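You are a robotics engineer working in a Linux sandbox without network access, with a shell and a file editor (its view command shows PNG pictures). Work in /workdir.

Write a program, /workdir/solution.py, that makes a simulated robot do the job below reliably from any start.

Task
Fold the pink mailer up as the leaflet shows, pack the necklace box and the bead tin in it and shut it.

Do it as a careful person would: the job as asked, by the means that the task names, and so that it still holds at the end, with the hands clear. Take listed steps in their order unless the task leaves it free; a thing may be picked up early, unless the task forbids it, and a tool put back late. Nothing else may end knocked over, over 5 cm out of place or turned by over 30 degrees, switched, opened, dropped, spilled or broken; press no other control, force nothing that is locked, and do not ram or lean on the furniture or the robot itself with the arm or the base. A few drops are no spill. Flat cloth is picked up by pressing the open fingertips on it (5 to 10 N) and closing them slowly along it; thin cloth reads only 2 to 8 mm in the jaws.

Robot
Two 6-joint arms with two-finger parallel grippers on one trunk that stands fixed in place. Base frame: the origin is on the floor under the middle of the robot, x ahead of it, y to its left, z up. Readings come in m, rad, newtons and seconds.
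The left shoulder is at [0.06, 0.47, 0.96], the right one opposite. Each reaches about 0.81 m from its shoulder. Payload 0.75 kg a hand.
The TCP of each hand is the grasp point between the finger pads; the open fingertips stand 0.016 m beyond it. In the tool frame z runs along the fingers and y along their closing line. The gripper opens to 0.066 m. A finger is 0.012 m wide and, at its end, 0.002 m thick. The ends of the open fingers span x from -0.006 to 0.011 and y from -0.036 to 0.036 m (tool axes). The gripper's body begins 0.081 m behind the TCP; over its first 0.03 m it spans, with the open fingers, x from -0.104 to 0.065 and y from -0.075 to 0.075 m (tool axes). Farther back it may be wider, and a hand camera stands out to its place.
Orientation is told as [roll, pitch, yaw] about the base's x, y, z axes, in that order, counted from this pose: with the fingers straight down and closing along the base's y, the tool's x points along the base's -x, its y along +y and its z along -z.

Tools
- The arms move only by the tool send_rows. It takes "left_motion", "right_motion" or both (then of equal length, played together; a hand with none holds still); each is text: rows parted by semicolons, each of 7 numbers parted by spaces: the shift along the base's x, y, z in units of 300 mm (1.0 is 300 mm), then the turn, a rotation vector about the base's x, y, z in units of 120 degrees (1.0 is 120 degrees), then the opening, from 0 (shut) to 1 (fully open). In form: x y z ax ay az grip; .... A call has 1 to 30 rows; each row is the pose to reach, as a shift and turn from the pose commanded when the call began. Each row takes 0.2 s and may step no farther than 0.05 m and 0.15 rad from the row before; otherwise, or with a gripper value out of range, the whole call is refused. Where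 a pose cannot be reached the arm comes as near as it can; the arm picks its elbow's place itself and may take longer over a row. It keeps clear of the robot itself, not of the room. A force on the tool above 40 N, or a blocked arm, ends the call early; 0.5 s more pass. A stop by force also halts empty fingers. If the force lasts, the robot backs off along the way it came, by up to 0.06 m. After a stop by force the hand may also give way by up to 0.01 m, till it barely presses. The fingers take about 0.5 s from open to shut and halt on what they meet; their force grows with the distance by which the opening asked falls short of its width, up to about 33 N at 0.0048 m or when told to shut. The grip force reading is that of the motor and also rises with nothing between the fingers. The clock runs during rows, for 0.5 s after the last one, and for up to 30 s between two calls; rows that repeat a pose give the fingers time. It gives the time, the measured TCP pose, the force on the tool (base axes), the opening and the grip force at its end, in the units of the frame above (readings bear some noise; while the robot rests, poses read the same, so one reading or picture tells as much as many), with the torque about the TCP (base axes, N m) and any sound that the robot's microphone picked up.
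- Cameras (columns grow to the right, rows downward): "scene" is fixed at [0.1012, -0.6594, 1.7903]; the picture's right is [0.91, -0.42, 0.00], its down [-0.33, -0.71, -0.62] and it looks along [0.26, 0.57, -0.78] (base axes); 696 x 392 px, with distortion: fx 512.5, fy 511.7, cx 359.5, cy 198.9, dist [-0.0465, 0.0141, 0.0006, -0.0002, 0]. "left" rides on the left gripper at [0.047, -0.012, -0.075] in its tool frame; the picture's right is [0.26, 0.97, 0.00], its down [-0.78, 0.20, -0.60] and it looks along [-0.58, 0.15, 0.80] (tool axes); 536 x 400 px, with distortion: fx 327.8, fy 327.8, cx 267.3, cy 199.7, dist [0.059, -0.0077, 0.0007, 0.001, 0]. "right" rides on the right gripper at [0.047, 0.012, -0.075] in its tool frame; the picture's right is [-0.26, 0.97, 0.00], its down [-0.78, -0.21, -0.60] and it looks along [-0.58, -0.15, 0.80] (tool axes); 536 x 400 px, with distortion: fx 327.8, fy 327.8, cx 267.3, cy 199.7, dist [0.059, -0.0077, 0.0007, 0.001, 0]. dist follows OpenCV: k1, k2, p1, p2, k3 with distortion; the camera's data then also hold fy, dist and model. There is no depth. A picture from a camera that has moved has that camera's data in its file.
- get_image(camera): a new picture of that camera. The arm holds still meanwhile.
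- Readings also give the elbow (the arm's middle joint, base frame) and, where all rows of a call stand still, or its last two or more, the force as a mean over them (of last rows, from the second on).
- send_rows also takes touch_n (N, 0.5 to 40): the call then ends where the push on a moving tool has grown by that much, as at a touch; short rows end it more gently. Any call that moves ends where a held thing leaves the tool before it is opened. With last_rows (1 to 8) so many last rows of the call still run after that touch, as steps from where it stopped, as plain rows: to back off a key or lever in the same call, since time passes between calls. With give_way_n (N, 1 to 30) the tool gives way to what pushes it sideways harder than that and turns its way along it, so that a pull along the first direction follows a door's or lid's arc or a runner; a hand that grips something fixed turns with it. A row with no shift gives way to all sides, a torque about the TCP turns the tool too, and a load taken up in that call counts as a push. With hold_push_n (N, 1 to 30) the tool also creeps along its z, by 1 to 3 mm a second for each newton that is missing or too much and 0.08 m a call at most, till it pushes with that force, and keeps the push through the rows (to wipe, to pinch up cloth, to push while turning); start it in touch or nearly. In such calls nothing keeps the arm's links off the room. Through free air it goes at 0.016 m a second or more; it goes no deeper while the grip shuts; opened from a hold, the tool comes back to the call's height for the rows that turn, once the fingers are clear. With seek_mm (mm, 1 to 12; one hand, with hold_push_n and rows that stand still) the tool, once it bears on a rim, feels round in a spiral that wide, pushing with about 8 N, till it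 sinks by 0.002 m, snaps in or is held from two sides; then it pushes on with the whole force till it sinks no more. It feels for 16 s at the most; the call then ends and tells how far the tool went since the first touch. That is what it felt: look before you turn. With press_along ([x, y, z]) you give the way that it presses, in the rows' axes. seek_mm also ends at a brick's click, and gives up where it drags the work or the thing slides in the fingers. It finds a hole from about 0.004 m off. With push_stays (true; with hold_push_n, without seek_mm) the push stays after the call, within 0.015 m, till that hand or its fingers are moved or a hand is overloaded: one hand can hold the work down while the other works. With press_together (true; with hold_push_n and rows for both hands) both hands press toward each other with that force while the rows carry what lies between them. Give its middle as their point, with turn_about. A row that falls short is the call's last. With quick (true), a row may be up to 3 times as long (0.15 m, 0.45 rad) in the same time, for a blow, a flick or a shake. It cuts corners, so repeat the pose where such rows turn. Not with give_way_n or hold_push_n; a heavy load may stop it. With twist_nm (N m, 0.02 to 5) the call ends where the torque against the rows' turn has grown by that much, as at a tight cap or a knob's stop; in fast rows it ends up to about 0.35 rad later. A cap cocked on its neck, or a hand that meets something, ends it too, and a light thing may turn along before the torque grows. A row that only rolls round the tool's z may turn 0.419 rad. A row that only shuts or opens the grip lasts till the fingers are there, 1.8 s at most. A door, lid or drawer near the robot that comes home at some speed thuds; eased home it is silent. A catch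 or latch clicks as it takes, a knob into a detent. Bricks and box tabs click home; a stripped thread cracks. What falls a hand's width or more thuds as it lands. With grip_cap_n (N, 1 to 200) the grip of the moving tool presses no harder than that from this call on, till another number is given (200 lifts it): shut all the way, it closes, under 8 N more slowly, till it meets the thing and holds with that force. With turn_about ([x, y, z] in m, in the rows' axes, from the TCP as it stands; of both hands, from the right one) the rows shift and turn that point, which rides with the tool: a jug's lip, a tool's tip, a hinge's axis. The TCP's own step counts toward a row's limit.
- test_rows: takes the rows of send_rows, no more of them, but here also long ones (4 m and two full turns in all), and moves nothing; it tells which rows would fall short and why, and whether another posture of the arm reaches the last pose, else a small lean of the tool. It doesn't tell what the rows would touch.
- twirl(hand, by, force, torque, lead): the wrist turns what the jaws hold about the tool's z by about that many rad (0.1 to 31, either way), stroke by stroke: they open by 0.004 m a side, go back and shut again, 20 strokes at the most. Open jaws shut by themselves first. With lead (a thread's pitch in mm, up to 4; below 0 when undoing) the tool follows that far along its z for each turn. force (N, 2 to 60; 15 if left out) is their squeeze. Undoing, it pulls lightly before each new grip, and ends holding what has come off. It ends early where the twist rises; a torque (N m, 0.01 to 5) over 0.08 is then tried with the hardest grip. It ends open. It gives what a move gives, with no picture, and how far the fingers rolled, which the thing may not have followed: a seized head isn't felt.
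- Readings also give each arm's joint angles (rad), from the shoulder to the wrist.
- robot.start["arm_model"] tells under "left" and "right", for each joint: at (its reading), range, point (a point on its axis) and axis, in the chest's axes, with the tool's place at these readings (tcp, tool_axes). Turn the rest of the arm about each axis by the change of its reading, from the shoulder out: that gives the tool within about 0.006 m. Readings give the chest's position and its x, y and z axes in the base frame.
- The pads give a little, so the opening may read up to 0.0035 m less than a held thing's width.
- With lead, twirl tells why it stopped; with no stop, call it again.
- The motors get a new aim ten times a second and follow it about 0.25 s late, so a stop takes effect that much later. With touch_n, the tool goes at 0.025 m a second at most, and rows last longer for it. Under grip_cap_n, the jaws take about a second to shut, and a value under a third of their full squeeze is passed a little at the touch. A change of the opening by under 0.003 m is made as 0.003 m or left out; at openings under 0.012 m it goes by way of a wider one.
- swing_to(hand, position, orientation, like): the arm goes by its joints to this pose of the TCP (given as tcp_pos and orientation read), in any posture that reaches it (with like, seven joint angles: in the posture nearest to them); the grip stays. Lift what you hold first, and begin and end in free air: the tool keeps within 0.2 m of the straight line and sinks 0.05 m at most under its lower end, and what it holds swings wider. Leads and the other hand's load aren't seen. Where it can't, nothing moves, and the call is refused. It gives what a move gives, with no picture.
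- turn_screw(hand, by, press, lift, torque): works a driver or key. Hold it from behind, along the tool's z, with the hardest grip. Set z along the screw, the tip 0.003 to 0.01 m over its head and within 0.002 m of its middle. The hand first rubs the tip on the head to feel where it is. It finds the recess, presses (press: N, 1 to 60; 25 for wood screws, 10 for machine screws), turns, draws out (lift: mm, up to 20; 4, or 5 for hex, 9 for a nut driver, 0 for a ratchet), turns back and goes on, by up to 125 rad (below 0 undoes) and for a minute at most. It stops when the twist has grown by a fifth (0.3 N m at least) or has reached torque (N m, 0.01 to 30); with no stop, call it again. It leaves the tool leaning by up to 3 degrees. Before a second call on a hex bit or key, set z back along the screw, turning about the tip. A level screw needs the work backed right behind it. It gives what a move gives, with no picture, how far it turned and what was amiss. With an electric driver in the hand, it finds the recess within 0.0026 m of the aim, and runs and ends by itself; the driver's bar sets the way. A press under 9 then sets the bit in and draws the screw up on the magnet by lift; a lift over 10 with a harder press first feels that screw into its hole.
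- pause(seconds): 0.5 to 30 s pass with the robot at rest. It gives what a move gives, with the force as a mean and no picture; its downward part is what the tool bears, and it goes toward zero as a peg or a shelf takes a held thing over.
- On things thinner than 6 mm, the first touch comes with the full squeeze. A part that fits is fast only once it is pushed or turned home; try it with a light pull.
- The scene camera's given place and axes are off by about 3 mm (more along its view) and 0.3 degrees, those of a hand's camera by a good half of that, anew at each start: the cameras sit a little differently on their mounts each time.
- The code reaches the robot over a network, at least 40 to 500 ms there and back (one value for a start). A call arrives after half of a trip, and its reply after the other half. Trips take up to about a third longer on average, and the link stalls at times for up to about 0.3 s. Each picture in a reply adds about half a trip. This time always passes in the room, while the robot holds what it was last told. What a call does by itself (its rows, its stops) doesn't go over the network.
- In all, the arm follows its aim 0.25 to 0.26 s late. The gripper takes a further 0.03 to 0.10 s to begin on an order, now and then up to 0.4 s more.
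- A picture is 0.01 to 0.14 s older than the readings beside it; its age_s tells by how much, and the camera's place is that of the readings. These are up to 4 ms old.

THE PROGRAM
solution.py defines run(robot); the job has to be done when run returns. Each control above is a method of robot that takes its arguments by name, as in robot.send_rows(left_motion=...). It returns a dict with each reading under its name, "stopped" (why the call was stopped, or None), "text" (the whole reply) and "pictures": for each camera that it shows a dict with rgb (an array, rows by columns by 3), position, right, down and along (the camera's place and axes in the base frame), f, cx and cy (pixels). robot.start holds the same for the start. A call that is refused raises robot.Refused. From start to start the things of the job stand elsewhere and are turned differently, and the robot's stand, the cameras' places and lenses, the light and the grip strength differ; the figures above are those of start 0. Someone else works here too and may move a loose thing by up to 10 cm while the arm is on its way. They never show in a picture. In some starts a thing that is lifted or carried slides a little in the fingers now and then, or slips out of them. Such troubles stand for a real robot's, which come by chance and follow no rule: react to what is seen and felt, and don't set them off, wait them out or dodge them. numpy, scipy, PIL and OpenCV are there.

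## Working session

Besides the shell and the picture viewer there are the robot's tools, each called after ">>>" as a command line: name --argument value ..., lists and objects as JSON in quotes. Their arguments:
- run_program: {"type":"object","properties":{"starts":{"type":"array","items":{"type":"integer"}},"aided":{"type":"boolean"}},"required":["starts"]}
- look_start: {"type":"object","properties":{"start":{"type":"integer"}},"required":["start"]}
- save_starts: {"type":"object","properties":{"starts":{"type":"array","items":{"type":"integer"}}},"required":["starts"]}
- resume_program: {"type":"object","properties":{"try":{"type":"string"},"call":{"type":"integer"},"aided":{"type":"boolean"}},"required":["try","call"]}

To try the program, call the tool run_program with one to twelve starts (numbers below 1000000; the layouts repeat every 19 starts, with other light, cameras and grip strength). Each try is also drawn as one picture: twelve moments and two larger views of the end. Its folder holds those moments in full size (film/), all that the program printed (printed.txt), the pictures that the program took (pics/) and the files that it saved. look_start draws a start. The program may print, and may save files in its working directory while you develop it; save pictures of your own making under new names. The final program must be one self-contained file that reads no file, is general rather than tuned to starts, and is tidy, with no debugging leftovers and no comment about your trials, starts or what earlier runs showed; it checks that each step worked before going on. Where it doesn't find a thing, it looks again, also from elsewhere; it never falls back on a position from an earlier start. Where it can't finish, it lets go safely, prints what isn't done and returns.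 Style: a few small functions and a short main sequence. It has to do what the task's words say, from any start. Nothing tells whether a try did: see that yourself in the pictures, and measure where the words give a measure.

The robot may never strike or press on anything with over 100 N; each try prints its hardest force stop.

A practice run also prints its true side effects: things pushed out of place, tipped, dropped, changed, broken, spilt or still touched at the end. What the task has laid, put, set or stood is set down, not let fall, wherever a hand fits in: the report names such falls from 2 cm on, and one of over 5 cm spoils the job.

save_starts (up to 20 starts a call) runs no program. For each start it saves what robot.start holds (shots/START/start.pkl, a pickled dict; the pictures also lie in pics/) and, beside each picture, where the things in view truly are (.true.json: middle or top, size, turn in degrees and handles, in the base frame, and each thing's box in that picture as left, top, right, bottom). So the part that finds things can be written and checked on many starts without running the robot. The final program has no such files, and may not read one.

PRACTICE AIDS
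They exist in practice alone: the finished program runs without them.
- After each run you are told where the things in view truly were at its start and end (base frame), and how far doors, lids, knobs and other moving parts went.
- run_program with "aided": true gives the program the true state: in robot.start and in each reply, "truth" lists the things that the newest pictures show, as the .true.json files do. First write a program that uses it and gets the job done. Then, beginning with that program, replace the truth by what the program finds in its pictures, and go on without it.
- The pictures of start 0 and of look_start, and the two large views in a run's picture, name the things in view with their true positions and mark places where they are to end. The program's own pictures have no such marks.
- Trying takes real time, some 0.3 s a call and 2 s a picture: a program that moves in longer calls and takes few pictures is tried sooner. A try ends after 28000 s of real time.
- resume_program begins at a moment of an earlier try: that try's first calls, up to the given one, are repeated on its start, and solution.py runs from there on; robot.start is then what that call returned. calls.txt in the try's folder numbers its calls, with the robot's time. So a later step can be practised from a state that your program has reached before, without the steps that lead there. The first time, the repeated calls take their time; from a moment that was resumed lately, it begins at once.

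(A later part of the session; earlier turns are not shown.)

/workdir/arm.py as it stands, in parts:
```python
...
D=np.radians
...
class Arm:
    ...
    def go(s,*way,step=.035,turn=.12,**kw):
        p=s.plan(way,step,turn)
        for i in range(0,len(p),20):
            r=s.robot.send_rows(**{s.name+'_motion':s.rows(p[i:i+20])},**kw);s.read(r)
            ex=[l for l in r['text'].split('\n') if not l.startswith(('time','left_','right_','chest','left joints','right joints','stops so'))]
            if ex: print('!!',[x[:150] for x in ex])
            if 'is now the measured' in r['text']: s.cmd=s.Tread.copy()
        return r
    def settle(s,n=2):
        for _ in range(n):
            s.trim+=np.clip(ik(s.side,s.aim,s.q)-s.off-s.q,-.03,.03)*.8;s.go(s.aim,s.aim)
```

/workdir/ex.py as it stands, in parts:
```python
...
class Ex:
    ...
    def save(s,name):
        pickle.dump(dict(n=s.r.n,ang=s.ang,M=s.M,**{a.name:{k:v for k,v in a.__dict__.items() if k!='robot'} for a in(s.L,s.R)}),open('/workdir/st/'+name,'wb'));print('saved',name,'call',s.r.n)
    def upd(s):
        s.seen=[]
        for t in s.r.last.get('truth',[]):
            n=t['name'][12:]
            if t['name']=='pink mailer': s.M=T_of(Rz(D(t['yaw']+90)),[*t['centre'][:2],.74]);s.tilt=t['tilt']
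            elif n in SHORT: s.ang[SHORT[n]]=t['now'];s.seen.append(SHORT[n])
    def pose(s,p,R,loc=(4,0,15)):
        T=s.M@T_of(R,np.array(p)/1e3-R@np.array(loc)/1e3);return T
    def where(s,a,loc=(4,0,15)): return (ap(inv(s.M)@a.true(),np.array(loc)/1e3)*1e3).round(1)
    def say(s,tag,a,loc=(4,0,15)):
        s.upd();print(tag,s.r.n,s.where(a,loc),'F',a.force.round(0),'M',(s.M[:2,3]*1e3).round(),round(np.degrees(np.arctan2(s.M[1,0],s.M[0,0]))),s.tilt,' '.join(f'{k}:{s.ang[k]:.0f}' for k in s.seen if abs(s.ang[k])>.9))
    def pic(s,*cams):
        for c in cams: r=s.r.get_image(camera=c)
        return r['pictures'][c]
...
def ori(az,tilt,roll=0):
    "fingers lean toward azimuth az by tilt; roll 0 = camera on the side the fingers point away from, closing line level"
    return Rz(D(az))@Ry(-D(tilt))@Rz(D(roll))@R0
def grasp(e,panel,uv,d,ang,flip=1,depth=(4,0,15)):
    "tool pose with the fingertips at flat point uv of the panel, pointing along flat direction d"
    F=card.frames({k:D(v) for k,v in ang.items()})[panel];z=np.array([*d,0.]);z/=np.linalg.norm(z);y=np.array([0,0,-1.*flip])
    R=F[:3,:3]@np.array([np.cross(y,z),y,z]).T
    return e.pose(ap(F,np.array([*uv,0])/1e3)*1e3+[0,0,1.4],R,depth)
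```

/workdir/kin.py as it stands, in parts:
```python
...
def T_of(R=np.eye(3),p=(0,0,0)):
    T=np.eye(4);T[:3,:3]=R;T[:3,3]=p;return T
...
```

>>> resume_program --try "005_start10" --call 29 --aided true

```text
start 10: the program ran to its end; ended at 108 s after 30 calls; force stops 0; side effects: none; picture: runs/008_start10/film.png
truly, at the start (base frame, m): pink mailer middle [0.315, 0.112, 0.741], turned -89.0 degrees; necklace box middle [0.33, -0.316, 0.758], turned 129.0 degrees; pink mailer inside top [0.319, 0.112, 0.743], turned -89.0 degrees; bead tin middle [0.415, -0.257, 0.757], turned -55.0 degrees; pink mailer front wall middle [0.222, 0.11, 0.741], turned to 0.0 degrees (shut 90.0, open 0.0); pink mailer right outer wall middle [0.317, -0.018, 0.741], turned to 0.0 degrees (shut 90.0, open 0.0); pink mailer right front ear middle [0.226, -0.012, 0.741], turned to -0.0 degrees (shut 90.0, open 0.0); pink mailer right wall top middle [0.318, -0.052, 0.741], turned to 0.0 degrees (shut 90.0, open 0.0); pink mailer right inner wall middle [0.319, -0.087, 0.741], turned to 0.0 degrees (shut 90.0, open 0.0); pink mailer back wall middle [0.408, 0.114, 0.741], turned to -0.0 degrees (shut 90.0, open 0.0); pink mailer right back ear middle [0.409, -0.008, 0.741], turned to 0.0 degrees (shut 90.0, open 0.0); blue bead board middle [0.362, -0.294, 0.744], turned 125.0 degrees; pink mailer left front ear middle [0.22, 0.233, 0.741], turned to -0.0 degrees (shut 90.0, open 0.0); pink mailer left outer wall middle [0.312, 0.242, 0.741], turned to 0.0 degrees (shut 90.0, open 0.0); pink mailer left back ear middle [0.404, 0.237, 0.741], turned to 0.0 degrees (shut 90.0, open 0.0); pink mailer left wall top middle [0.311, 0.277, 0.741], turned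 to 0.0 degrees (shut 90.0, open 0.0)
truly, at the end (base frame, m): pink mailer middle [0.318, 0.099, 0.742], turned -89.0 degrees; necklace box middle [0.33, -0.316, 0.758], turned 129.0 degrees; pink mailer inside top [0.322, 0.099, 0.743], turned -89.0 degrees; bead tin middle [0.415, -0.257, 0.757], turned -55.0 degrees; pink mailer right inner wall middle [0.321, -0.1, 0.742], turned to -0.0 degrees (shut 90.0, open 0.0); pink mailer right wall top middle [0.321, -0.065, 0.742], turned to -0.0 degrees (shut 90.0, open 0.0); pink mailer right outer wall middle [0.32, -0.031, 0.742], turned to 0.0 degrees (shut 90.0, open 0.0); pink mailer left outer wall middle [0.316, 0.229, 0.742], turned to -0.0 degrees (shut 90.0, open 0.0); pink mailer left wall top middle [0.315, 0.264, 0.742], turned to 0.2 degrees (shut 90.0, open 0.0); pink mailer right front ear middle [0.228, -0.025, 0.742], turned to 0.0 degrees (shut 90.0, open 0.0); pink mailer right back ear middle [0.412, -0.021, 0.742], turned to 0.1 degrees (shut 90.0, open 0.0); pink mailer left inner wall middle [0.314, 0.299, 0.742], turned to 0.3 degrees (shut 90.0, open 0.0); pink mailer left back ear middle [0.407, 0.223, 0.742], turned to 0.1 degrees (shut 90.0, open 0.0); blue bead board middle [0.362, -0.294, 0.744], turned 125.0 degrees; pink mailer back wall middle [0.411, 0.101, 0.742], turned to -0.0 degrees (shut 90.0, open 0.0); pink mailer front wall middle [0.225, 0.098, 0.742], turned to 0.0 degrees (shut 90.0, open 0.0)
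truly, parts that move: pink mailer front wall turns from 90 (shut) to 0 (open) degrees: 0 at the start, 0 to 0 on the way, 0 at the end; pink mailer right outer wall turns from 90 (shut) to 0 (open) degrees: 0 at the start, 0 to 0 on the way, 0 at the end; pink mailer right front ear turns from 90 (shut) to 0 (open) degrees: -0 at the start, -0 to -0 on the way, 0 at the end; pink mailer right wall top turns from 90 (shut) to 0 (open) degrees: 0 at the start, 0 to 0 on the way, -0 at the end; pink mailer right inner wall turns from 90 (shut) to 0 (open) degrees: 0 at the start, 0 to 0 on the way, -0 at the end; pink mailer back wall turns from 90 (shut) to 0 (open) degrees: -0 at the start, -0 to -0 on the way, -0 at the end; pink mailer right back ear turns from 90 (shut) to 0 (open) degrees: 0 at the start, 0 to 0.1 on the way, 0.1 at the end; pink mailer left front ear turns from 90 (shut) to 0 (open) degrees: -0 at the start, -0 to -0 on the way, 0 at the end
w 35 [ -0.4 231.5  -0.7] F [-2. 15.  6.] M [314. 112.] 1 0 
w 36 [  0.8 231.4  -0.8] F [-5. 18.  8.] M [315. 107.] 1 0 
w 37 [  1.4 231.6  -0.9] F [-6. 23.  8.] M [317. 101.] 1 0 
g 38 [ -5.6 194.6  47.3] F [ 2. -2. -7.] M [318.  97.] 1 0 
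g 39 [ -5.7 194.9  47.5] F [ 1. -2. -7.] M [318.  97.] 1 0 
saved a2 call 39
30 42 [ -5.5 185.7  57.7] F [ 0.  0. -6.] M [318.  99.] 1 0 
45 43 [ -4.4 177.   73. ] F [-2.  2. -7.] M [318.  99.] 1 0 
60 44 [ -4.8 153.7  88.6] F [-0.  1. -6.] M [318.  99.] 1 0 
75 46 [ -3.9 127.8 104.4] F [-6.  8.  0.] M [318.  99.] 1 0 
90 47 [ -2.1  99.  110. ] F [-6.  8.  1.] M [318.  99.] 1 0 
105 48 [ -2.2  70.3 106.7] F [-5.  9.  0.] M [318.  99.] 1 0 
120 49 [-2.5 43.5 96.5] F [-6. 13.  1.] M [318.  99.] 1 0 
open 51 [-2.  43.1 96.8] F [-5. 11.  1.] M [318.  99.] 1 0 
105 52 [ -3.   65.3 101.3] F [  6. -11.  -3.] M [318.  99.] 1 0 
90 53 [ -3.   95.  105.1] F [ 7. -9. -2.] M [318.  99.] 1 0 
75 54 [ -1.3 122.4 103.4] F [ 8. -8. -2.] M [318.  99.] 1 0 
off 55 [ -5.  123.3 158.3] F [-1.  0. -6.] M [318.  99.] 1 0 
1 57 [ -5.  123.3 158.3] F [-1.  0. -6.] M [318.  99.] 1 0 
5 58 [ -5.  123.3 158.3] F [-1.  0. -6.] M [318.  99.] 1 0 
20 59 [ -5.  123.3 158.3] F [-1.  0. -6.] M [318.  99.] 1 0
```

```bash
cd /workdir; cat > solution.py <<'E'
import sys;sys.path.insert(0,'/workdir')
from ex import *
def run(robot):
    e=Ex(robot,'/workdir/st/a1');L,R=e.L,e.R;e.pic('scene')
    loc=(4,33,15)
    def rep(g=1):
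        e.upd();w=e.where(L,(4,33*g,15));return f"{w[1]:.1f},{w[2]:.1f} {L.force[1]:.0f},{L.force[2]:.0f} ({e.ang['outerL']:.0f},{e.ang['innerL']:.0f})"
    for tilt,sch in((58,0),(50,0),(42,0),(34,0),(58,1),(50,1),(42,1),(34,1)):
        O=ori(-90,tilt,90)
        L.go((e.pose((0,240,10),O,loc),1,(0,0,0)));L.go(e.pose((0,235,5),O,loc));L.settle(1)
        L.go((e.pose((0,235,-1),O,loc),None,(0,0,-2)));out=[rep()]
        if sch==0:
          for v,z,F in((231,-1,(0,-3,0)),(231,-1,(0,-7,0)),(230,1,(0,-7,0)),(229,3,(0,-7,0)),(226,6,(0,-5,0))): L.go((e.pose((0,v,z),O,loc),None,F),step=.002);out.append(rep())
        else:
          L.go((e.pose((0,231,-1),O,loc),None,(0,-5,-1)),step=.002);out.append(rep())
          for g in(.92,.84,.76,.68): L.go((L.aim,g),L.aim);out.append(rep(g))
        print(tilt,'|'.join(out))
        L.go((e.pose((0,240,8),O,loc),1,(0,0,0)))
    e.say('',L)
E
```

```text
(no output)
```

>>> resume_program --try "005_start10" --call 29 --aided true

```text
start 10: the program ran to its end; ended at 145 s after 81 calls; force stops 0; side effects: order box is still touched; picture: runs/009_start10/film.png
truly, at the start (base frame, m): pink mailer middle [0.315, 0.112, 0.741], turned -89.0 degrees; necklace box middle [0.33, -0.316, 0.758], turned 129.0 degrees; pink mailer inside top [0.319, 0.112, 0.743], turned -89.0 degrees; bead tin middle [0.415, -0.257, 0.757], turned -55.0 degrees; pink mailer front wall middle [0.222, 0.11, 0.741], turned to 0.0 degrees (shut 90.0, open 0.0); pink mailer right outer wall middle [0.317, -0.018, 0.741], turned to 0.0 degrees (shut 90.0, open 0.0); pink mailer right front ear middle [0.226, -0.012, 0.741], turned to -0.0 degrees (shut 90.0, open 0.0); pink mailer right wall top middle [0.318,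 -0.052, 0.741], turned to 0.0 degrees (shut 90.0, open 0.0); pink mailer right inner wall middle [0.319, -0.087, 0.741], turned to 0.0 degrees (shut 90.0, open 0.0); pink mailer back wall middle [0.408, 0.114, 0.741], turned to -0.0 degrees (shut 90.0, open 0.0); pink mailer right back ear middle [0.409, -0.008, 0.741], turned to 0.0 degrees (shut 90.0, open 0.0); blue bead board middle [0.362, -0.294, 0.744], turned 125.0 degrees; pink mailer left front ear middle [0.22, 0.233, 0.741], turned to -0.0 degrees (shut 90.0, open 0.0); pink mailer left outer wall middle [0.312, 0.242, 0.741], turned to 0.0 degrees (shut 90.0, open 0.0); pink mailer left back ear middle [0.404, 0.237, 0.741], turned to 0.0 degrees (shut 90.0, open 0.0); pink mailer left wall top middle [0.311, 0.277, 0.741], turned to 0.0 degrees (shut 90.0, open 0.0)
truly, at the end (base frame, m): pink mailer middle [0.314, 0.11, 0.741], turned -89.0 degrees; necklace box middle [0.33, -0.316, 0.758], turned 129.0 degrees; pink mailer inside top [0.318, 0.11, 0.743], turned -89.0 degrees; bead tin middle [0.415, -0.257, 0.757], turned -55.0 degrees; pink mailer left inner wall middle [0.31, 0.309, 0.744], turned to 1.3 degrees (shut 90.0, open 0.0); pink mailer left wall top middle [0.311, 0.275, 0.742], turned to 1.3 degrees (shut 90.0, open 0.0); pink mailer left outer wall middle [0.311, 0.24, 0.742], turned to 0.7 degrees (shut 90.0, open 0.0); pink mailer front wall middle [0.222, 0.108, 0.742], turned to 0.0 degrees (shut 90.0, open 0.0); pink mailer right outer wall middle [0.317, -0.02, 0.742], turned to 0.0 degrees (shut 90.0, open 0.0); pink mailer back wall middle [0.408, 0.112, 0.741], turned to -0.0 degrees (shut 90.0, open 0.0); pink mailer right front ear middle [0.226, -0.015, 0.742], turned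 to 0.0 degrees (shut 90.0, open 0.0); pink mailer right back ear middle [0.409, -0.01, 0.742], turned to 0.0 degrees (shut 90.0, open 0.0); pink mailer right wall top middle [0.318, -0.055, 0.742], turned to -0.0 degrees (shut 90.0, open 0.0); pink mailer left back ear middle [0.403, 0.234, 0.742], turned to 0.0 degrees (shut 90.0, open 0.0); pink mailer left front ear middle [0.22, 0.23, 0.742], turned to 0.0 degrees (shut 90.0, open 0.0); pink mailer right inner wall middle [0.319, -0.089, 0.742], turned to -0.0 degrees (shut 90.0, open 0.0)
truly, parts that move: pink mailer front wall turns from 90 (shut) to 0 (open) degrees: 0 at the start, 0 to 0 on the way, 0 at the end; pink mailer right outer wall turns from 90 (shut) to 0 (open) degrees: 0 at the start, 0 to 0 on the way, 0 at the end; pink mailer right front ear turns from 90 (shut) to 0 (open) degrees: -0 at the start, -0 to -0 on the way, 0 at the end; pink mailer right wall top turns from 90 (shut) to 0 (open) degrees: 0 at the start, 0 to 0 on the way, -0 at the end; pink mailer right inner wall turns from 90 (shut) to 0 (open) degrees: 0 at the start, 0 to 0 on the way, -0 at the end; pink mailer back wall turns from 90 (shut) to 0 (open) degrees: -0 at the start, -0 to -0 on the way, -0 at the end; pink mailer right back ear turns from 90 (shut) to 0 (open) degrees: 0 at the start, 0 to 0 on the way, 0 at the end; pink mailer left front ear turns from 90 (shut) to 0 (open) degrees: -0 at the start, -0 to -0 on the way, 0 at the end
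58 235.7,-1.5 4,14 (0,0)|233.0,-1.0 6,6 (0,0)|232.6,-0.9 10,3 (0,0)|232.6,-0.9 11,-5 (0,0)|232.6,-0.1 12,-8 (0,0)|232.5,2.0 14,-9 (0,1)
50 235.6,-1.2 3,11 (0,1)|233.5,-0.9 10,10 (0,1)|222.6,0.5 2,1 (3,1)|221.5,0.9 1,-4 (4,1)|218.9,1.2 3,-6 (4,1)|219.3,3.9 2,-9 (5,2)
42 234.3,-1.3 1,11 (1,1)|234.0,-1.1 10,9 (1,1)|225.2,0.7 2,5 (3,2)|221.6,1.4 2,-1 (4,2)|220.2,1.7 2,-6 (4,2)|220.2,2.8 1,-8 (5,2)
34 235.9,-1.1 5,19 (1,1)|235.5,-1.0 12,13 (1,1)|229.4,-0.2 10,5 (1,1)|229.4,-0.2 10,-1 (1,1)|228.9,-0.1 8,-6 (1,1)|226.0,2.4 7,-7 (3,2)
58 234.9,-1.3 1,12 (1,1)|226.5,-0.9 3,7 (1,1)|224.6,1.0 -0,5 (2,1)|223.0,2.9 1,5 (4,2)|221.4,5.3 0,3 (4,2)|220.1,7.4 2,2 (5,2)
50 235.3,-1.3 5,14 (1,1)|227.9,-0.0 2,2 (1,1)|224.7,2.1 1,1 (3,2)|222.7,4.7 1,2 (4,2)|220.9,6.5 2,4 (5,2)|218.9,8.8 2,2 (6,2)
42 235.3,-1.0 3,14 (1,1)|227.7,-0.5 4,4 (1,1)|223.1,1.1 1,2 (3,2)|221.0,2.6 1,5 (4,2)|218.9,4.4 0,3 (5,2)|216.9,6.2 2,2 (6,3)
34 235.2,-1.1 6,16 (1,1)|234.8,-0.9 16,17 (1,1)|228.1,-0.3 8,1 (1,1)|228.0,0.7 9,5 (1,2)|225.6,2.1 8,4 (2,3)|219.0,4.4 4,2 (6,3)
 110 [ -3.2 209.3  21.5] F [ 4. -1. -8.] M [314. 110.] 1 0 innerL:1 topL:1
```

```bash
cd /workdir
cat >> ex.py <<'E'
def wedge(e,a,edge,az,tilt=43,flip=1,names=()):
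    d=np.array([np.cos(D(az)),np.sin(D(az)),0]);O=ori(az,tilt,90*flip);loc=(4,33*flip,15);a.loc=np.array(loc)/1e3;w=e.M[:3,:3]@d;up=np.array([0,0,1.])
    P=lambda s,z:e.pose(np.r_[edge,z]+d*s,O,loc)
    def rep(g=1):
        e.upd();p=e.where(a,(4,33*g*flip,15));return f"{(p-np.r_[edge,0])@d:.1f},{p[2]:.1f} ({','.join(str(e.ang.get(n)) for n in names)})"
    a.go((P(-10,12),1,(0,0,0)),P(-7,5));a.settle(1)
    for k in range(4):
        a.go((P(-7,4),1,(0,0,0)),(P(-6,-1),1,-1.5*up),step=.004);out=[rep()];z0=e.where(a,loc)[2]
        a.go((P(-2,-.5),1,5*w),P(-2,-.5),step=.002);out.append(rep())
        if (e.where(a,loc)-np.r_[edge,0])@d<1.5:
            a.go((a.aim,.93),(a.aim,.86),(a.aim,.79),a.aim);out.append(rep(.79));print('flick',out)
            a.go((P(-7,3),1,(0,0,0)),step=.01);continue
        a.go((P(10,1),1,2*w),step=.004);out.append(rep());print('under',out);a.F=np.zeros(3);return True
E
cat > solution.py <<'E'
import sys;sys.path.insert(0,'/workdir')
from ex import *
def run(robot):
    e=Ex(robot,'/workdir/st/a1');L,R=e.L,e.R;e.pic('scene')
    wedge(e,L,(0,229),-90,names=('outerL','topL','innerL'));loc=(4,33,15)
    L.go(e.pose((0,207,8),ori(-90,43,90),loc),step=.003);e.say('w',L,loc)
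    G=lambda o,t,i:grasp(e,'innerL',(0,208),(0,-1),dict(outerL=o,topL=t,innerL=i))
    L.go((G(18,14,13),.15),step=.005);e.say('g',L);L.go((L.aim,0),L.aim,L.aim);e.say('g',L);print(L.gap)
    e.save('a2')
    R.go((R.aim,None,(0,0,0)),e.pose((0,-60,80),ori(80,35)),e.pose((0,-220,120),ori(80,35)));e.pic('scene')
    for o in(30,45,60,75,90,105,120):
        L.go(G(o,max(0,40-o)*.6,max(0,40-o)*.6),step=.01);e.say(o,L)
        if o in(60,120): e.pic('scene')
    L.go((L.aim,1),L.aim,L.aim);e.say('open',L)
    for o in(105,90,75): L.go(G(o,0,0),step=.01);e.say(o,L)
    L.go(T_of(p=[0,0,.06])@L.aim);e.say('off',L);e.pic('scene')
    for t in(1,5,20): e.r.pause(seconds=t);e.say(t,L)
E
```

```text
(no output)
```

>>> resume_program --try "005_start10" --call 29 --aided true

```text
start 10: the program ran to its end; ended at 121 s after 37 calls; force stops 0; side effects: none; picture: runs/010_start10/film.png
truly, at the start (base frame, m): pink mailer middle [0.315, 0.112, 0.741], turned -89.0 degrees; necklace box middle [0.33, -0.316, 0.758], turned 129.0 degrees; pink mailer inside top [0.319, 0.112, 0.743], turned -89.0 degrees; bead tin middle [0.415, -0.257, 0.757], turned -55.0 degrees; pink mailer front wall middle [0.222, 0.11, 0.741], turned to 0.0 degrees (shut 90.0, open 0.0); pink mailer right outer wall middle [0.317, -0.018, 0.741], turned to 0.0 degrees (shut 90.0, open 0.0); pink mailer right front ear middle [0.226, -0.012, 0.741], turned to -0.0 degrees (shut 90.0, open 0.0); pink mailer right wall top middle [0.318, -0.052, 0.741], turned to 0.0 degrees (shut 90.0, open 0.0); pink mailer right inner wall middle [0.319, -0.087, 0.741], turned to 0.0 degrees (shut 90.0, open 0.0); pink mailer back wall middle [0.408, 0.114, 0.741], turned to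 -0.0 degrees (shut 90.0, open 0.0); pink mailer right back ear middle [0.409, -0.008, 0.741], turned to 0.0 degrees (shut 90.0, open 0.0); blue bead board middle [0.362, -0.294, 0.744], turned 125.0 degrees; pink mailer left front ear middle [0.22, 0.233, 0.741], turned to -0.0 degrees (shut 90.0, open 0.0); pink mailer left outer wall middle [0.312, 0.242, 0.741], turned to 0.0 degrees (shut 90.0, open 0.0); pink mailer left back ear middle [0.404, 0.237, 0.741], turned to 0.0 degrees (shut 90.0, open 0.0); pink mailer left wall top middle [0.311, 0.277, 0.741], turned to 0.0 degrees (shut 90.0, open 0.0)
truly, at the end (base frame, m): pink mailer middle [0.318, 0.026, 0.742], turned -88.0 degrees; necklace box middle [0.329, -0.32, 0.758], turned 128.0 degrees; pink mailer inside top [0.322, 0.026, 0.743], turned -88.0 degrees; bead tin middle [0.416, -0.262, 0.757], turned -56.0 degrees; pink mailer left inner wall middle [0.313, 0.176, 0.828], turned to 3.4 degrees (shut 90.0, open 0.0); pink mailer left wall top middle [0.314, 0.161, 0.797], turned to 3.8 degrees (shut 90.0, open 0.0); pink mailer right outer wall middle [0.322, -0.104, 0.742], turned to 0.1 degrees (shut 90.0, open 0.0); pink mailer right wall top middle [0.324, -0.139, 0.742], turned to 0.4 degrees (shut 90.0, open 0.0); pink mailer right inner wall middle [0.325, -0.173, 0.742], turned to 0.4 degrees (shut 90.0, open 0.0); pink mailer left outer wall middle [0.315, 0.141, 0.768], turned to 56.3 degrees (shut 90.0, open 0.0); pink mailer right front ear middle [0.231, -0.1, 0.742], turned to 1.3 degrees (shut 90.0, open 0.0); pink mailer right back ear middle [0.414, -0.094, 0.742], turned to 1.3 degrees (shut 90.0, open 0.0); pink mailer left front ear middle [0.223, 0.145, 0.742], turned to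 0.0 degrees (shut 90.0, open 0.0); pink mailer left back ear middle [0.406, 0.151, 0.742], turned to 0.0 degrees (shut 90.0, open 0.0); pink mailer front wall middle [0.226, 0.023, 0.742], turned to 0.5 degrees (shut 90.0, open 0.0); pink mailer back wall middle [0.411, 0.029, 0.742], turned to -0.2 degrees (shut 90.0, open 0.0)
truly, parts that move: pink mailer front wall turns from 90 (shut) to 0 (open) degrees: 0 at the start, 0 to 0.5 on the way, 0.5 at the end; pink mailer right outer wall turns from 90 (shut) to 0 (open) degrees: 0 at the start, 0 to 3.4 on the way, 0.1 at the end; pink mailer right front ear turns from 90 (shut) to 0 (open) degrees: -0 at the start, -0 to 2.8 on the way, 1.3 at the end; pink mailer right wall top turns from 90 (shut) to 0 (open) degrees: 0 at the start, 0 to 1.6 on the way, 0.4 at the end; pink mailer right inner wall turns from 90 (shut) to 0 (open) degrees: 0 at the start, 0 to 1.3 on the way, 0.4 at the end; pink mailer back wall turns from 90 (shut) to 0 (open) degrees: -0 at the start, -0.5 to 0.6 on the way, -0.2 at the end; pink mailer right back ear turns from 90 (shut) to 0 (open) degrees: 0 at the start, 0 to 2.8 on the way, 1.3 at the end; pink mailer left front ear turns from 90 (shut) to 0 (open) degrees: -0 at the start, -0 to -0 on the way, 0 at the end
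flick ['-7.7,-0.9 (0.0,-0.0,0.0)', '-3.2,-0.5 (0.0,0.0,-0.0)', '-2.2,3.9 (0.1,0.9,1.1)']
flick ['-5.2,-1.0 (-0.0,0.6,0.8)', '-2.8,-0.6 (0.0,0.5,0.6)', '-1.9,2.9 (1.2,0.7,0.7)']
under ['-3.7,-1.3 (0.5,1.0,0.9)', '2.2,-0.1 (2.3,1.3,1.1)', '8.4,-0.8 (3.7,1.6,1.4)']
w 44 [ -5.8 211.    0.6] F [-1.  4. -7.] M [315. 108.] 1 0 innerL:3 topL:3 outerL:6
g 45 [ -2.3 191.6  47.2] F [  4.  -3. -10.] M [315. 108.] 1 0 innerL:7 topL:8 outerL:21
g 46 [ -2.2 190.7  48.5] F [ 6. -2. -1.] M [315. 108.] 1 0 innerL:11 topL:11 outerL:21
0.002
saved a2 call 46
30 49 [ -2.1 190.7  58.4] F [ 4. -1. -6.] M [314. 104.] 1 2 innerL:10 topL:10 outerL:19 outerR:1
45 50 [ -0.2 188.5  74.2] F [ 3.  1. -6.] M [316.  93.] 2 5 innerL:10 topL:10 outerL:19 topR:1 outerR:3 fearR:1 bearR:2
60 51 [ -1.3 175.5  88.8] F [-0.  1. -7.] M [313.  74.] 2 6 innerL:15 topL:15 outerL:24 innerR:1 topR:1 outerR:3 fearR:1 bearR:3
75 53 [ -2.4 157.5 105.1] F [-5.  6.  0.] M [314.  47.] 2 6 innerL:16 topL:16 outerL:36 topR:2 outerR:3 innerR:1 fearR:3 bearR:2
90 54 [ -2.2 119.3 109.3] F [-6. 10.  0.] M [316.  31.] 2 3 innerL:9 topL:10 outerL:68 outerR:3 fearR:3 bearR:1
105 55 [ -2.6  76.7 105.9] F [-7. 13.  0.] M [318.  30.] 2 2 innerL:2 topL:4 outerL:98 outerR:2 fearR:2 bearR:1
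120 56 [-1.2 51.3 95.1] F [-8. 18.  1.] M [319.  26.] 2 2 innerL:2 topL:4 outerL:114 outerR:2 fearR:1 bearR:1
open 58 [-1.  49.6 95.1] F [-6. 14.  1.] M [319.  26.] 2 1 innerL:4 topL:4 outerL:98 outerR:1 fearR:1 bearR:1
105 59 [-2.4 69.  98.1] F [  8. -14.  -2.] M [319.  26.] 2 0 innerL:4 topL:5 outerL:86 fearR:1 bearR:1
90 60 [ -2.3  97.3 103.5] F [  6. -10.  -3.] M [319.  26.] 2 0 innerL:4 topL:5 outerL:71 fearR:1 bearR:1
75 61 [ -1.8 126.1 100. ] F [ 7. -8. -3.] M [319.  26.] 2 0 innerL:3 topL:4 outerL:56 fearR:1 bearR:1
off 62 [ -4.9 128.9 156.3] F [-0.  1. -6.] M [318.  26.] 2 0 innerL:3 topL:4 outerL:56 fearR:1 bearR:1
1 64 [ -4.9 128.9 156.3] F [-0.  1. -6.] M [318.  26.] 2 0 innerL:3 topL:4 outerL:56 fearR:1 bearR:1
5 65 [ -4.9 128.9 156.3] F [-0.  1. -6.] M [318.  26.] 2 0 innerL:3 topL:4 outerL:56 fearR:1 bearR:1
20 66 [ -4.9 128.9 156.3] F [-0.  1. -6.] M [318.  26.] 2 0 innerL:3 topL:4 outerL:56 fearR:1 bearR:1
```

```bash
cd /workdir && ls && wc -l *.py
```

```text
__pycache__
an1.py
an2.py
an3.py
an4.py
arm.py
card.py
dev.py
ex.py
flatfit.py
kin.py
mont.py
pics
pics.py
rect.py
res.pkl
runs
shots
show.sh
solution.py
st
start0
top.py
v
   26 an1.py
   19 an2.py
   14 an3.py
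   14 an4.py
   62 arm.py
   44 card.py
   18 dev.py
   61 ex.py
   58 flatfit.py
   33 kin.py
   14 mont.py
   11 pics.py
   18 rect.py
   17 solution.py
   19 top.py
  428 total
```

```bash
cd /workdir && cat kin.py arm.py card.py
```

```text
import numpy as np
from scipy.spatial.transform import Rotation as Rot
np.set_printoptions(precision=4,suppress=True,linewidth=200)
R0=np.diag([-1.,1,-1])
def rv(v): return Rot.from_rotvec(v).as_matrix()
def logR(R): return Rot.from_matrix(R).as_rotvec()
def T_of(R=np.eye(3),p=(0,0,0)):
    T=np.eye(4);T[:3,:3]=R;T[:3,3]=p;return T
def inv(T): return T_of(T[:3,:3].T,-T[:3,:3].T@T[:3,3])
def ap(T,P): return np.asarray(P)@T[:3,:3].T+T[:3,3]
def rpy2R(o): return Rot.from_euler('xyz',o).as_matrix()@R0
def R2rpy(R): return Rot.from_matrix(R@R0.T).as_euler('xyz')
IDX=[0,1,3,4,5,6]
class Kin:
    def __init__(s,m,chest=(0,0,.96)):
        s.at=np.array(m['at'])[IDX];s.pt=np.array(m['point'])[IDX]+chest;s.ax=np.array(m['axis'])[IDX]
        s.ax/=np.linalg.norm(s.ax,axis=1)[:,None];s.rng=np.array(m['range'])[IDX]
        u,_,vt=np.linalg.svd(np.array(m['tool_axes']).T);s.T0=T_of(u@vt,np.array(m['tcp'])+chest)
    def fk(s,q,full=False):
        T=np.eye(4);A=[];P=[]
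        for a,p,d in zip(s.ax,s.pt,np.asarray(q)-s.at):
            A.append(T[:3,:3]@a);P.append(ap(T,p));R=rv(a*d);T=T@T_of(R,p-R@p)
        T=T@s.T0
        return (T,np.array(A),np.array(P)) if full else T
    def jac(s,q):
        T,A,P=s.fk(q,True);return T,np.vstack([np.cross(A,T[:3,3]-P).T,A.T])
    def ik(s,G,q,n=30):
        q=np.array(q,float)
        for _ in range(n):
            T,J=s.jac(q);e=np.r_[G[:3,3]-T[:3,3],logR(G[:3,:3]@T[:3,:3].T)]
            if np.abs(e).max()<2e-5: break
            d=np.linalg.solve(J.T@J+1e-5*np.eye(6),J.T@e);q=np.clip(q+d*min(1,.4/np.abs(d).max()),s.rng[:,0],s.rng[:,1])
        return q,np.abs(e).max()
from kin import *
import cv2
def rv(v): return cv2.Rodrigues(np.asarray(v,float))[0]
def Rz(a): c,s=np.cos(a),np.sin(a);return np.array([[c,-s,0],[s,c,0],[0,0,1]])
def Ry(a): c,s=np.cos(a),np.sin(a);return np.array([[c,0,s],[0,1,0],[-s,0,c]])
def Rx(a): c,s=np.cos(a),np.sin(a);return np.array([[1,0,0],[0,c,-s],[0,s,c]])
def wrap(a): return (a+np.pi)%(2*np.pi)-np.pi
D=np.radians
UP=np.array([.0596,0,.3]);LU=np.linalg.norm(UP);AU=np.arctan2(.0596,.3)
LO=np.array([-3.05,-1.81,.035,-3.05,-1.83,-3.05]);HI=np.array([3.05,1.22,3.1,3.05,2.19,3.05])
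def fk(side,q):
    s=-side;A=Rz(s*q[0])@Ry(q[1]);B=A@Ry(q[2]);R=B@Rz(s*q[3])@Ry(q[4])@Rz(s*q[5])
    return T_of(R,np.array([.06,.47*side,.96])+A@UP+B[:,2]*.3+R[:,2]*.1998)
def ik(side,T,near):
    s=-side;w=T[:3,3]-T[:3,2]*.1998-[.06,.47*side,.96];d=np.linalg.norm(w);a=np.arctan2(w[1],w[0])
    bend=np.arccos(np.clip((d*d-LU*LU-.09)/(.6*LU),-1,1))
    q1=np.arctan2(np.hypot(w[0],w[1]),w[2])-np.arctan2(.3*np.sin(bend),LU+.3*np.cos(bend))-AU;q2=bend+AU
    W=(Rz(a)@Ry(q1+q2)).T@T[:3,:3];b=np.arccos(np.clip(W[2,2],-1,1));p=np.arctan2(W[1,2],W[0,2]);r=np.arctan2(W[2,1],-W[2,0])
    C=[np.array([s*a,q1,q2,s*wrap(p+f*np.pi),b*(1-2*f),s*wrap(r+f*np.pi)]) for f in(0,1)]
    return min(C,key=lambda q:np.abs(q-near).sum())
def slack(q): return min((q-LO).min(),(HI-q).min(),q[2]-AU-.15)
def lerpT(A,B,t): return T_of(rv(t*logR(B[:3,:3]@A[:3,:3].T))@A[:3,:3],A[:3,3]+t*(B[:3,3]-A[:3,3]))
KJ=np.array([80,280,220,60,40,12.])
def jac(side,q,loc=(0,0,0)):
    p=ap(fk(side,q),loc);return np.array([(ap(fk(side,q+1e-6*e),loc)-p)/1e-6 for e in np.eye(6)]).T
def sag(q):
    r=LU*np.sin(q[1]+AU)+.3*np.sin(q[1]+q[2]);return np.array([0,.042*r,.036*.3*np.sin(q[1]+q[2]),0,0,0])
class Arm:
    def __init__(s,robot,name):
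        s.robot=robot;s.name=name;s.side=1 if name=='left' else -1;s.off=np.zeros(6);s.grip=1.;s.read(robot.start)
        s.cmd=s.Tread.copy();s.aim=s.true();s.trim=np.zeros(6);s.F=np.zeros(3);s.loc=np.array([.004,0,.015])
    def read(s,r):
        n=s.name;s.Tread=T_of(rpy2R(r[n+'_orientation']),r[n+'_tcp_pos']);s.q=ik(s.side,s.Tread,np.array(r[n+'_joint angles'])[IDX])
        s.force=np.array(r[n+'_wrist_force']);s.gap=r[n+'_finger_gap']
    def true(s): return fk(s.side,s.q+s.off)
    def command(s,T,F=np.zeros(3)):
        q=ik(s.side,T,s.q+s.off)-s.off;return fk(s.side,q-sag(q)+s.trim+jac(s.side,q,s.loc).T@F/KJ)
    def swing(s,T):
        s.cmd=s.command(T);s.aim=T
        s.read(s.robot.swing_to(hand=s.name,position=s.cmd[:3,3].tolist(),orientation=R2rpy(s.cmd[:3,:3]).tolist()))
    def plan(s,way,step,turn=.12):
        out=[];A=s.aim;g0=s.grip;F0=s.F
        for w in way:
            w=w if isinstance(w,tuple) else (w,);B=w[0];g=w[1] if len(w)>1 and w[1] is not None else g0;F=np.array(w[2],float) if len(w)>2 else F0
            n=max(1,int(np.ceil(max(np.linalg.norm(B[:3,3]-A[:3,3])/step,np.linalg.norm(logR(B[:3,:3]@A[:3,:3].T))/turn,np.linalg.norm(F-F0)/3)-1e-6)))
            out+=[(lerpT(A,B,k/n),g0+(g-g0)*k/n,F0+(F-F0)*k/n) for k in range(1,n+1)];A=B;g0=g;F0=F
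        return out
    def rows(s,plan):
        C=[s.command(T,F) for T,_,F in plan]
        txt=';'.join(' '.join(f'{x:.5f}' for x in [*(T[:3,3]-s.cmd[:3,3])/.3,*logR(T[:3,:3]@s.cmd[:3,:3].T)/D(120),g]) for T,(_,g,_) in zip(C,plan))
        s.cmd=C[-1];s.aim,s.grip,s.F=plan[-1];return txt
    def go(s,*way,step=.035,turn=.12,**kw):
        p=s.plan(way,step,turn)
        for i in range(0,len(p),20):
            r=s.robot.send_rows(**{s.name+'_motion':s.rows(p[i:i+20])},**kw);s.read(r)
            ex=[l for l in r['text'].split('\n') if not l.startswith(('time','left_','right_','chest','left joints','right joints','stops so'))]
            if ex: print('!!',[x[:150] for x in ex])
            if 'is now the measured' in r['text']: s.cmd=s.Tread.copy()
        return r
    def settle(s,n=2):
        for _ in range(n):
            s.trim+=np.clip(ik(s.side,s.aim,s.q)-s.off-s.q,-.03,.03)*.8;s.go(s.aim,s.aim)
from kin import *
import cv2
TH=0.0028
def sym(half): return half+[(u,-v) for u,v in half[::-1]]
def mir(P,su=1,sv=1): return [(u*su,v*sv) for u,v in P]
EAR=[(63.5,95),(63.5,152),(106,152),(121.1,127),(121.2,95)]
WING=[(126,86.7),(129,98.6),(134.5,109),(144.2,118.8),(158.3,130.6),(178,141),(217,141),(236,86.7)]
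INNER=[(58,168.2),(55,229),(44,229),(43,231.3),(22,231.3),(21,229),(-21,229),(-22,231.3),(-43,231.3),(-44,229),(-55,229),(-58,168.2)]
# name: parent, hinge point (u,v), outward direction, outline
PAN={'base':(None,(0,0),(1,0),sym([(61.5,98.4)])+sym([(-61.5,-98.4)])),
 'front':('base',(-61.5,0),(-1,0),sym([(-61.5,95),(-124,95),(-124,11),(-117,8),(-113.5,3)])),
 'back':('base',(61.5,0),(1,0),sym([(61.5,95),(124.3,95)])),
 'lid':('back',(124.3,0),(1,0),sym([(124.3,86.7),(244,86.7)])),
 'tuck':('lid',(244,0),(1,0),sym([(244,83),(281,82),(291,79),(298,72),(301,62)]))}
for s,n in((1,'L'),(-1,'R')):
    PAN['fear'+n]=('front',(0,95*s),(0,s),mir(EAR,-1,s))
    PAN['bear'+n]=('back',(0,95*s),(0,s),mir(EAR,1,s))
    PAN['outer'+n]=('base',(0,98.4*s),(0,s),mir([(62.3,98.4),(62.3,161.8),(-62.3,161.8),(-62.3,98.4)],1,s))
    PAN['top'+n]=('outer'+n,(0,161.3*s),(0,s),mir([(58.2,161.3),(58.2,168.2),(-58.2,168.2),(-58.2,161.3)],1,s))
    PAN['inner'+n]=('top'+n,(0,168.2*s),(0,s),mir(INNER,1,s))
    PAN['wing'+n]=('lid',(0,86.7*s),(0,s),mir(WING,1,s))
NAMES=list(PAN)
SLOTS=[[(u0,s*88.8),(u1,s*88.8),(u1,s*93.8),(u0,s*93.8)] for s in(1,-1) for u0,u1 in((20,45),(-45,-20))]
def frames(ang):
    F={}
    for n,(par,h,d,_) in PAN.items():
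        if par is None: F[n]=np.eye(4);continue
        R=rv(np.array([d[1],-d[0],0.])*ang.get(n,0));p=np.array([*h,0])/1e3
        F[n]=F[par]@T_of(R,p-R@p)
    return F
def P3(poly,z=0): return np.c_[np.array(poly,float)/1e3,np.full(len(poly),z)]
def camT(c):
    u,_,vt=np.linalg.svd(np.array([c['right'],c['down'],c['along']]).T);return T_of(u@vt,c['position'])
def pix(c,X):
    z=np.maximum(X[...,2],1e-3);x,y=X[...,0]/z,X[...,1]/z;k1,k2,p1,p2,k3=c['dist'];r2=np.minimum(x*x+y*y,2);d=1+k1*r2+k2*r2*r2+k3*r2**3
    return np.stack([c['f']*(x*d+2*p1*x*y+p2*(r2+2*x*x))+c['cx'],c['fy']*(y*d+p1*(r2+2*y*y)+2*p2*x*y)+c['cy']],-1)
def draw(c,CM,ang,scale=2,col=(0,255,0)):
    im=cv2.resize(c['rgb'][...,::-1].copy(),None,fx=scale,fy=scale,interpolation=cv2.INTER_CUBIC);F=frames(ang)
    for n,poly in [(n,PAN[n][3]) for n in PAN]+[('base',s) for s in SLOTS]:
        P=P3(poly,TH/2);P=np.concatenate([np.linspace(a,b,8) for a,b in zip(P,np.roll(P,-1,0))])
        X=ap(CM@F[n],P);p=(pix(c,X)+.5)*scale-.5
        for a,b,z in zip(p,p[1:],X[:,2]):
            if z>.02 and np.abs(a).max()<3000 and np.abs(b).max()<3000: cv2.line(im,tuple((a*16).astype(int).tolist()),tuple((b*16).astype(int).tolist()),col,1,cv2.LINE_AA,4)
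    return im
```

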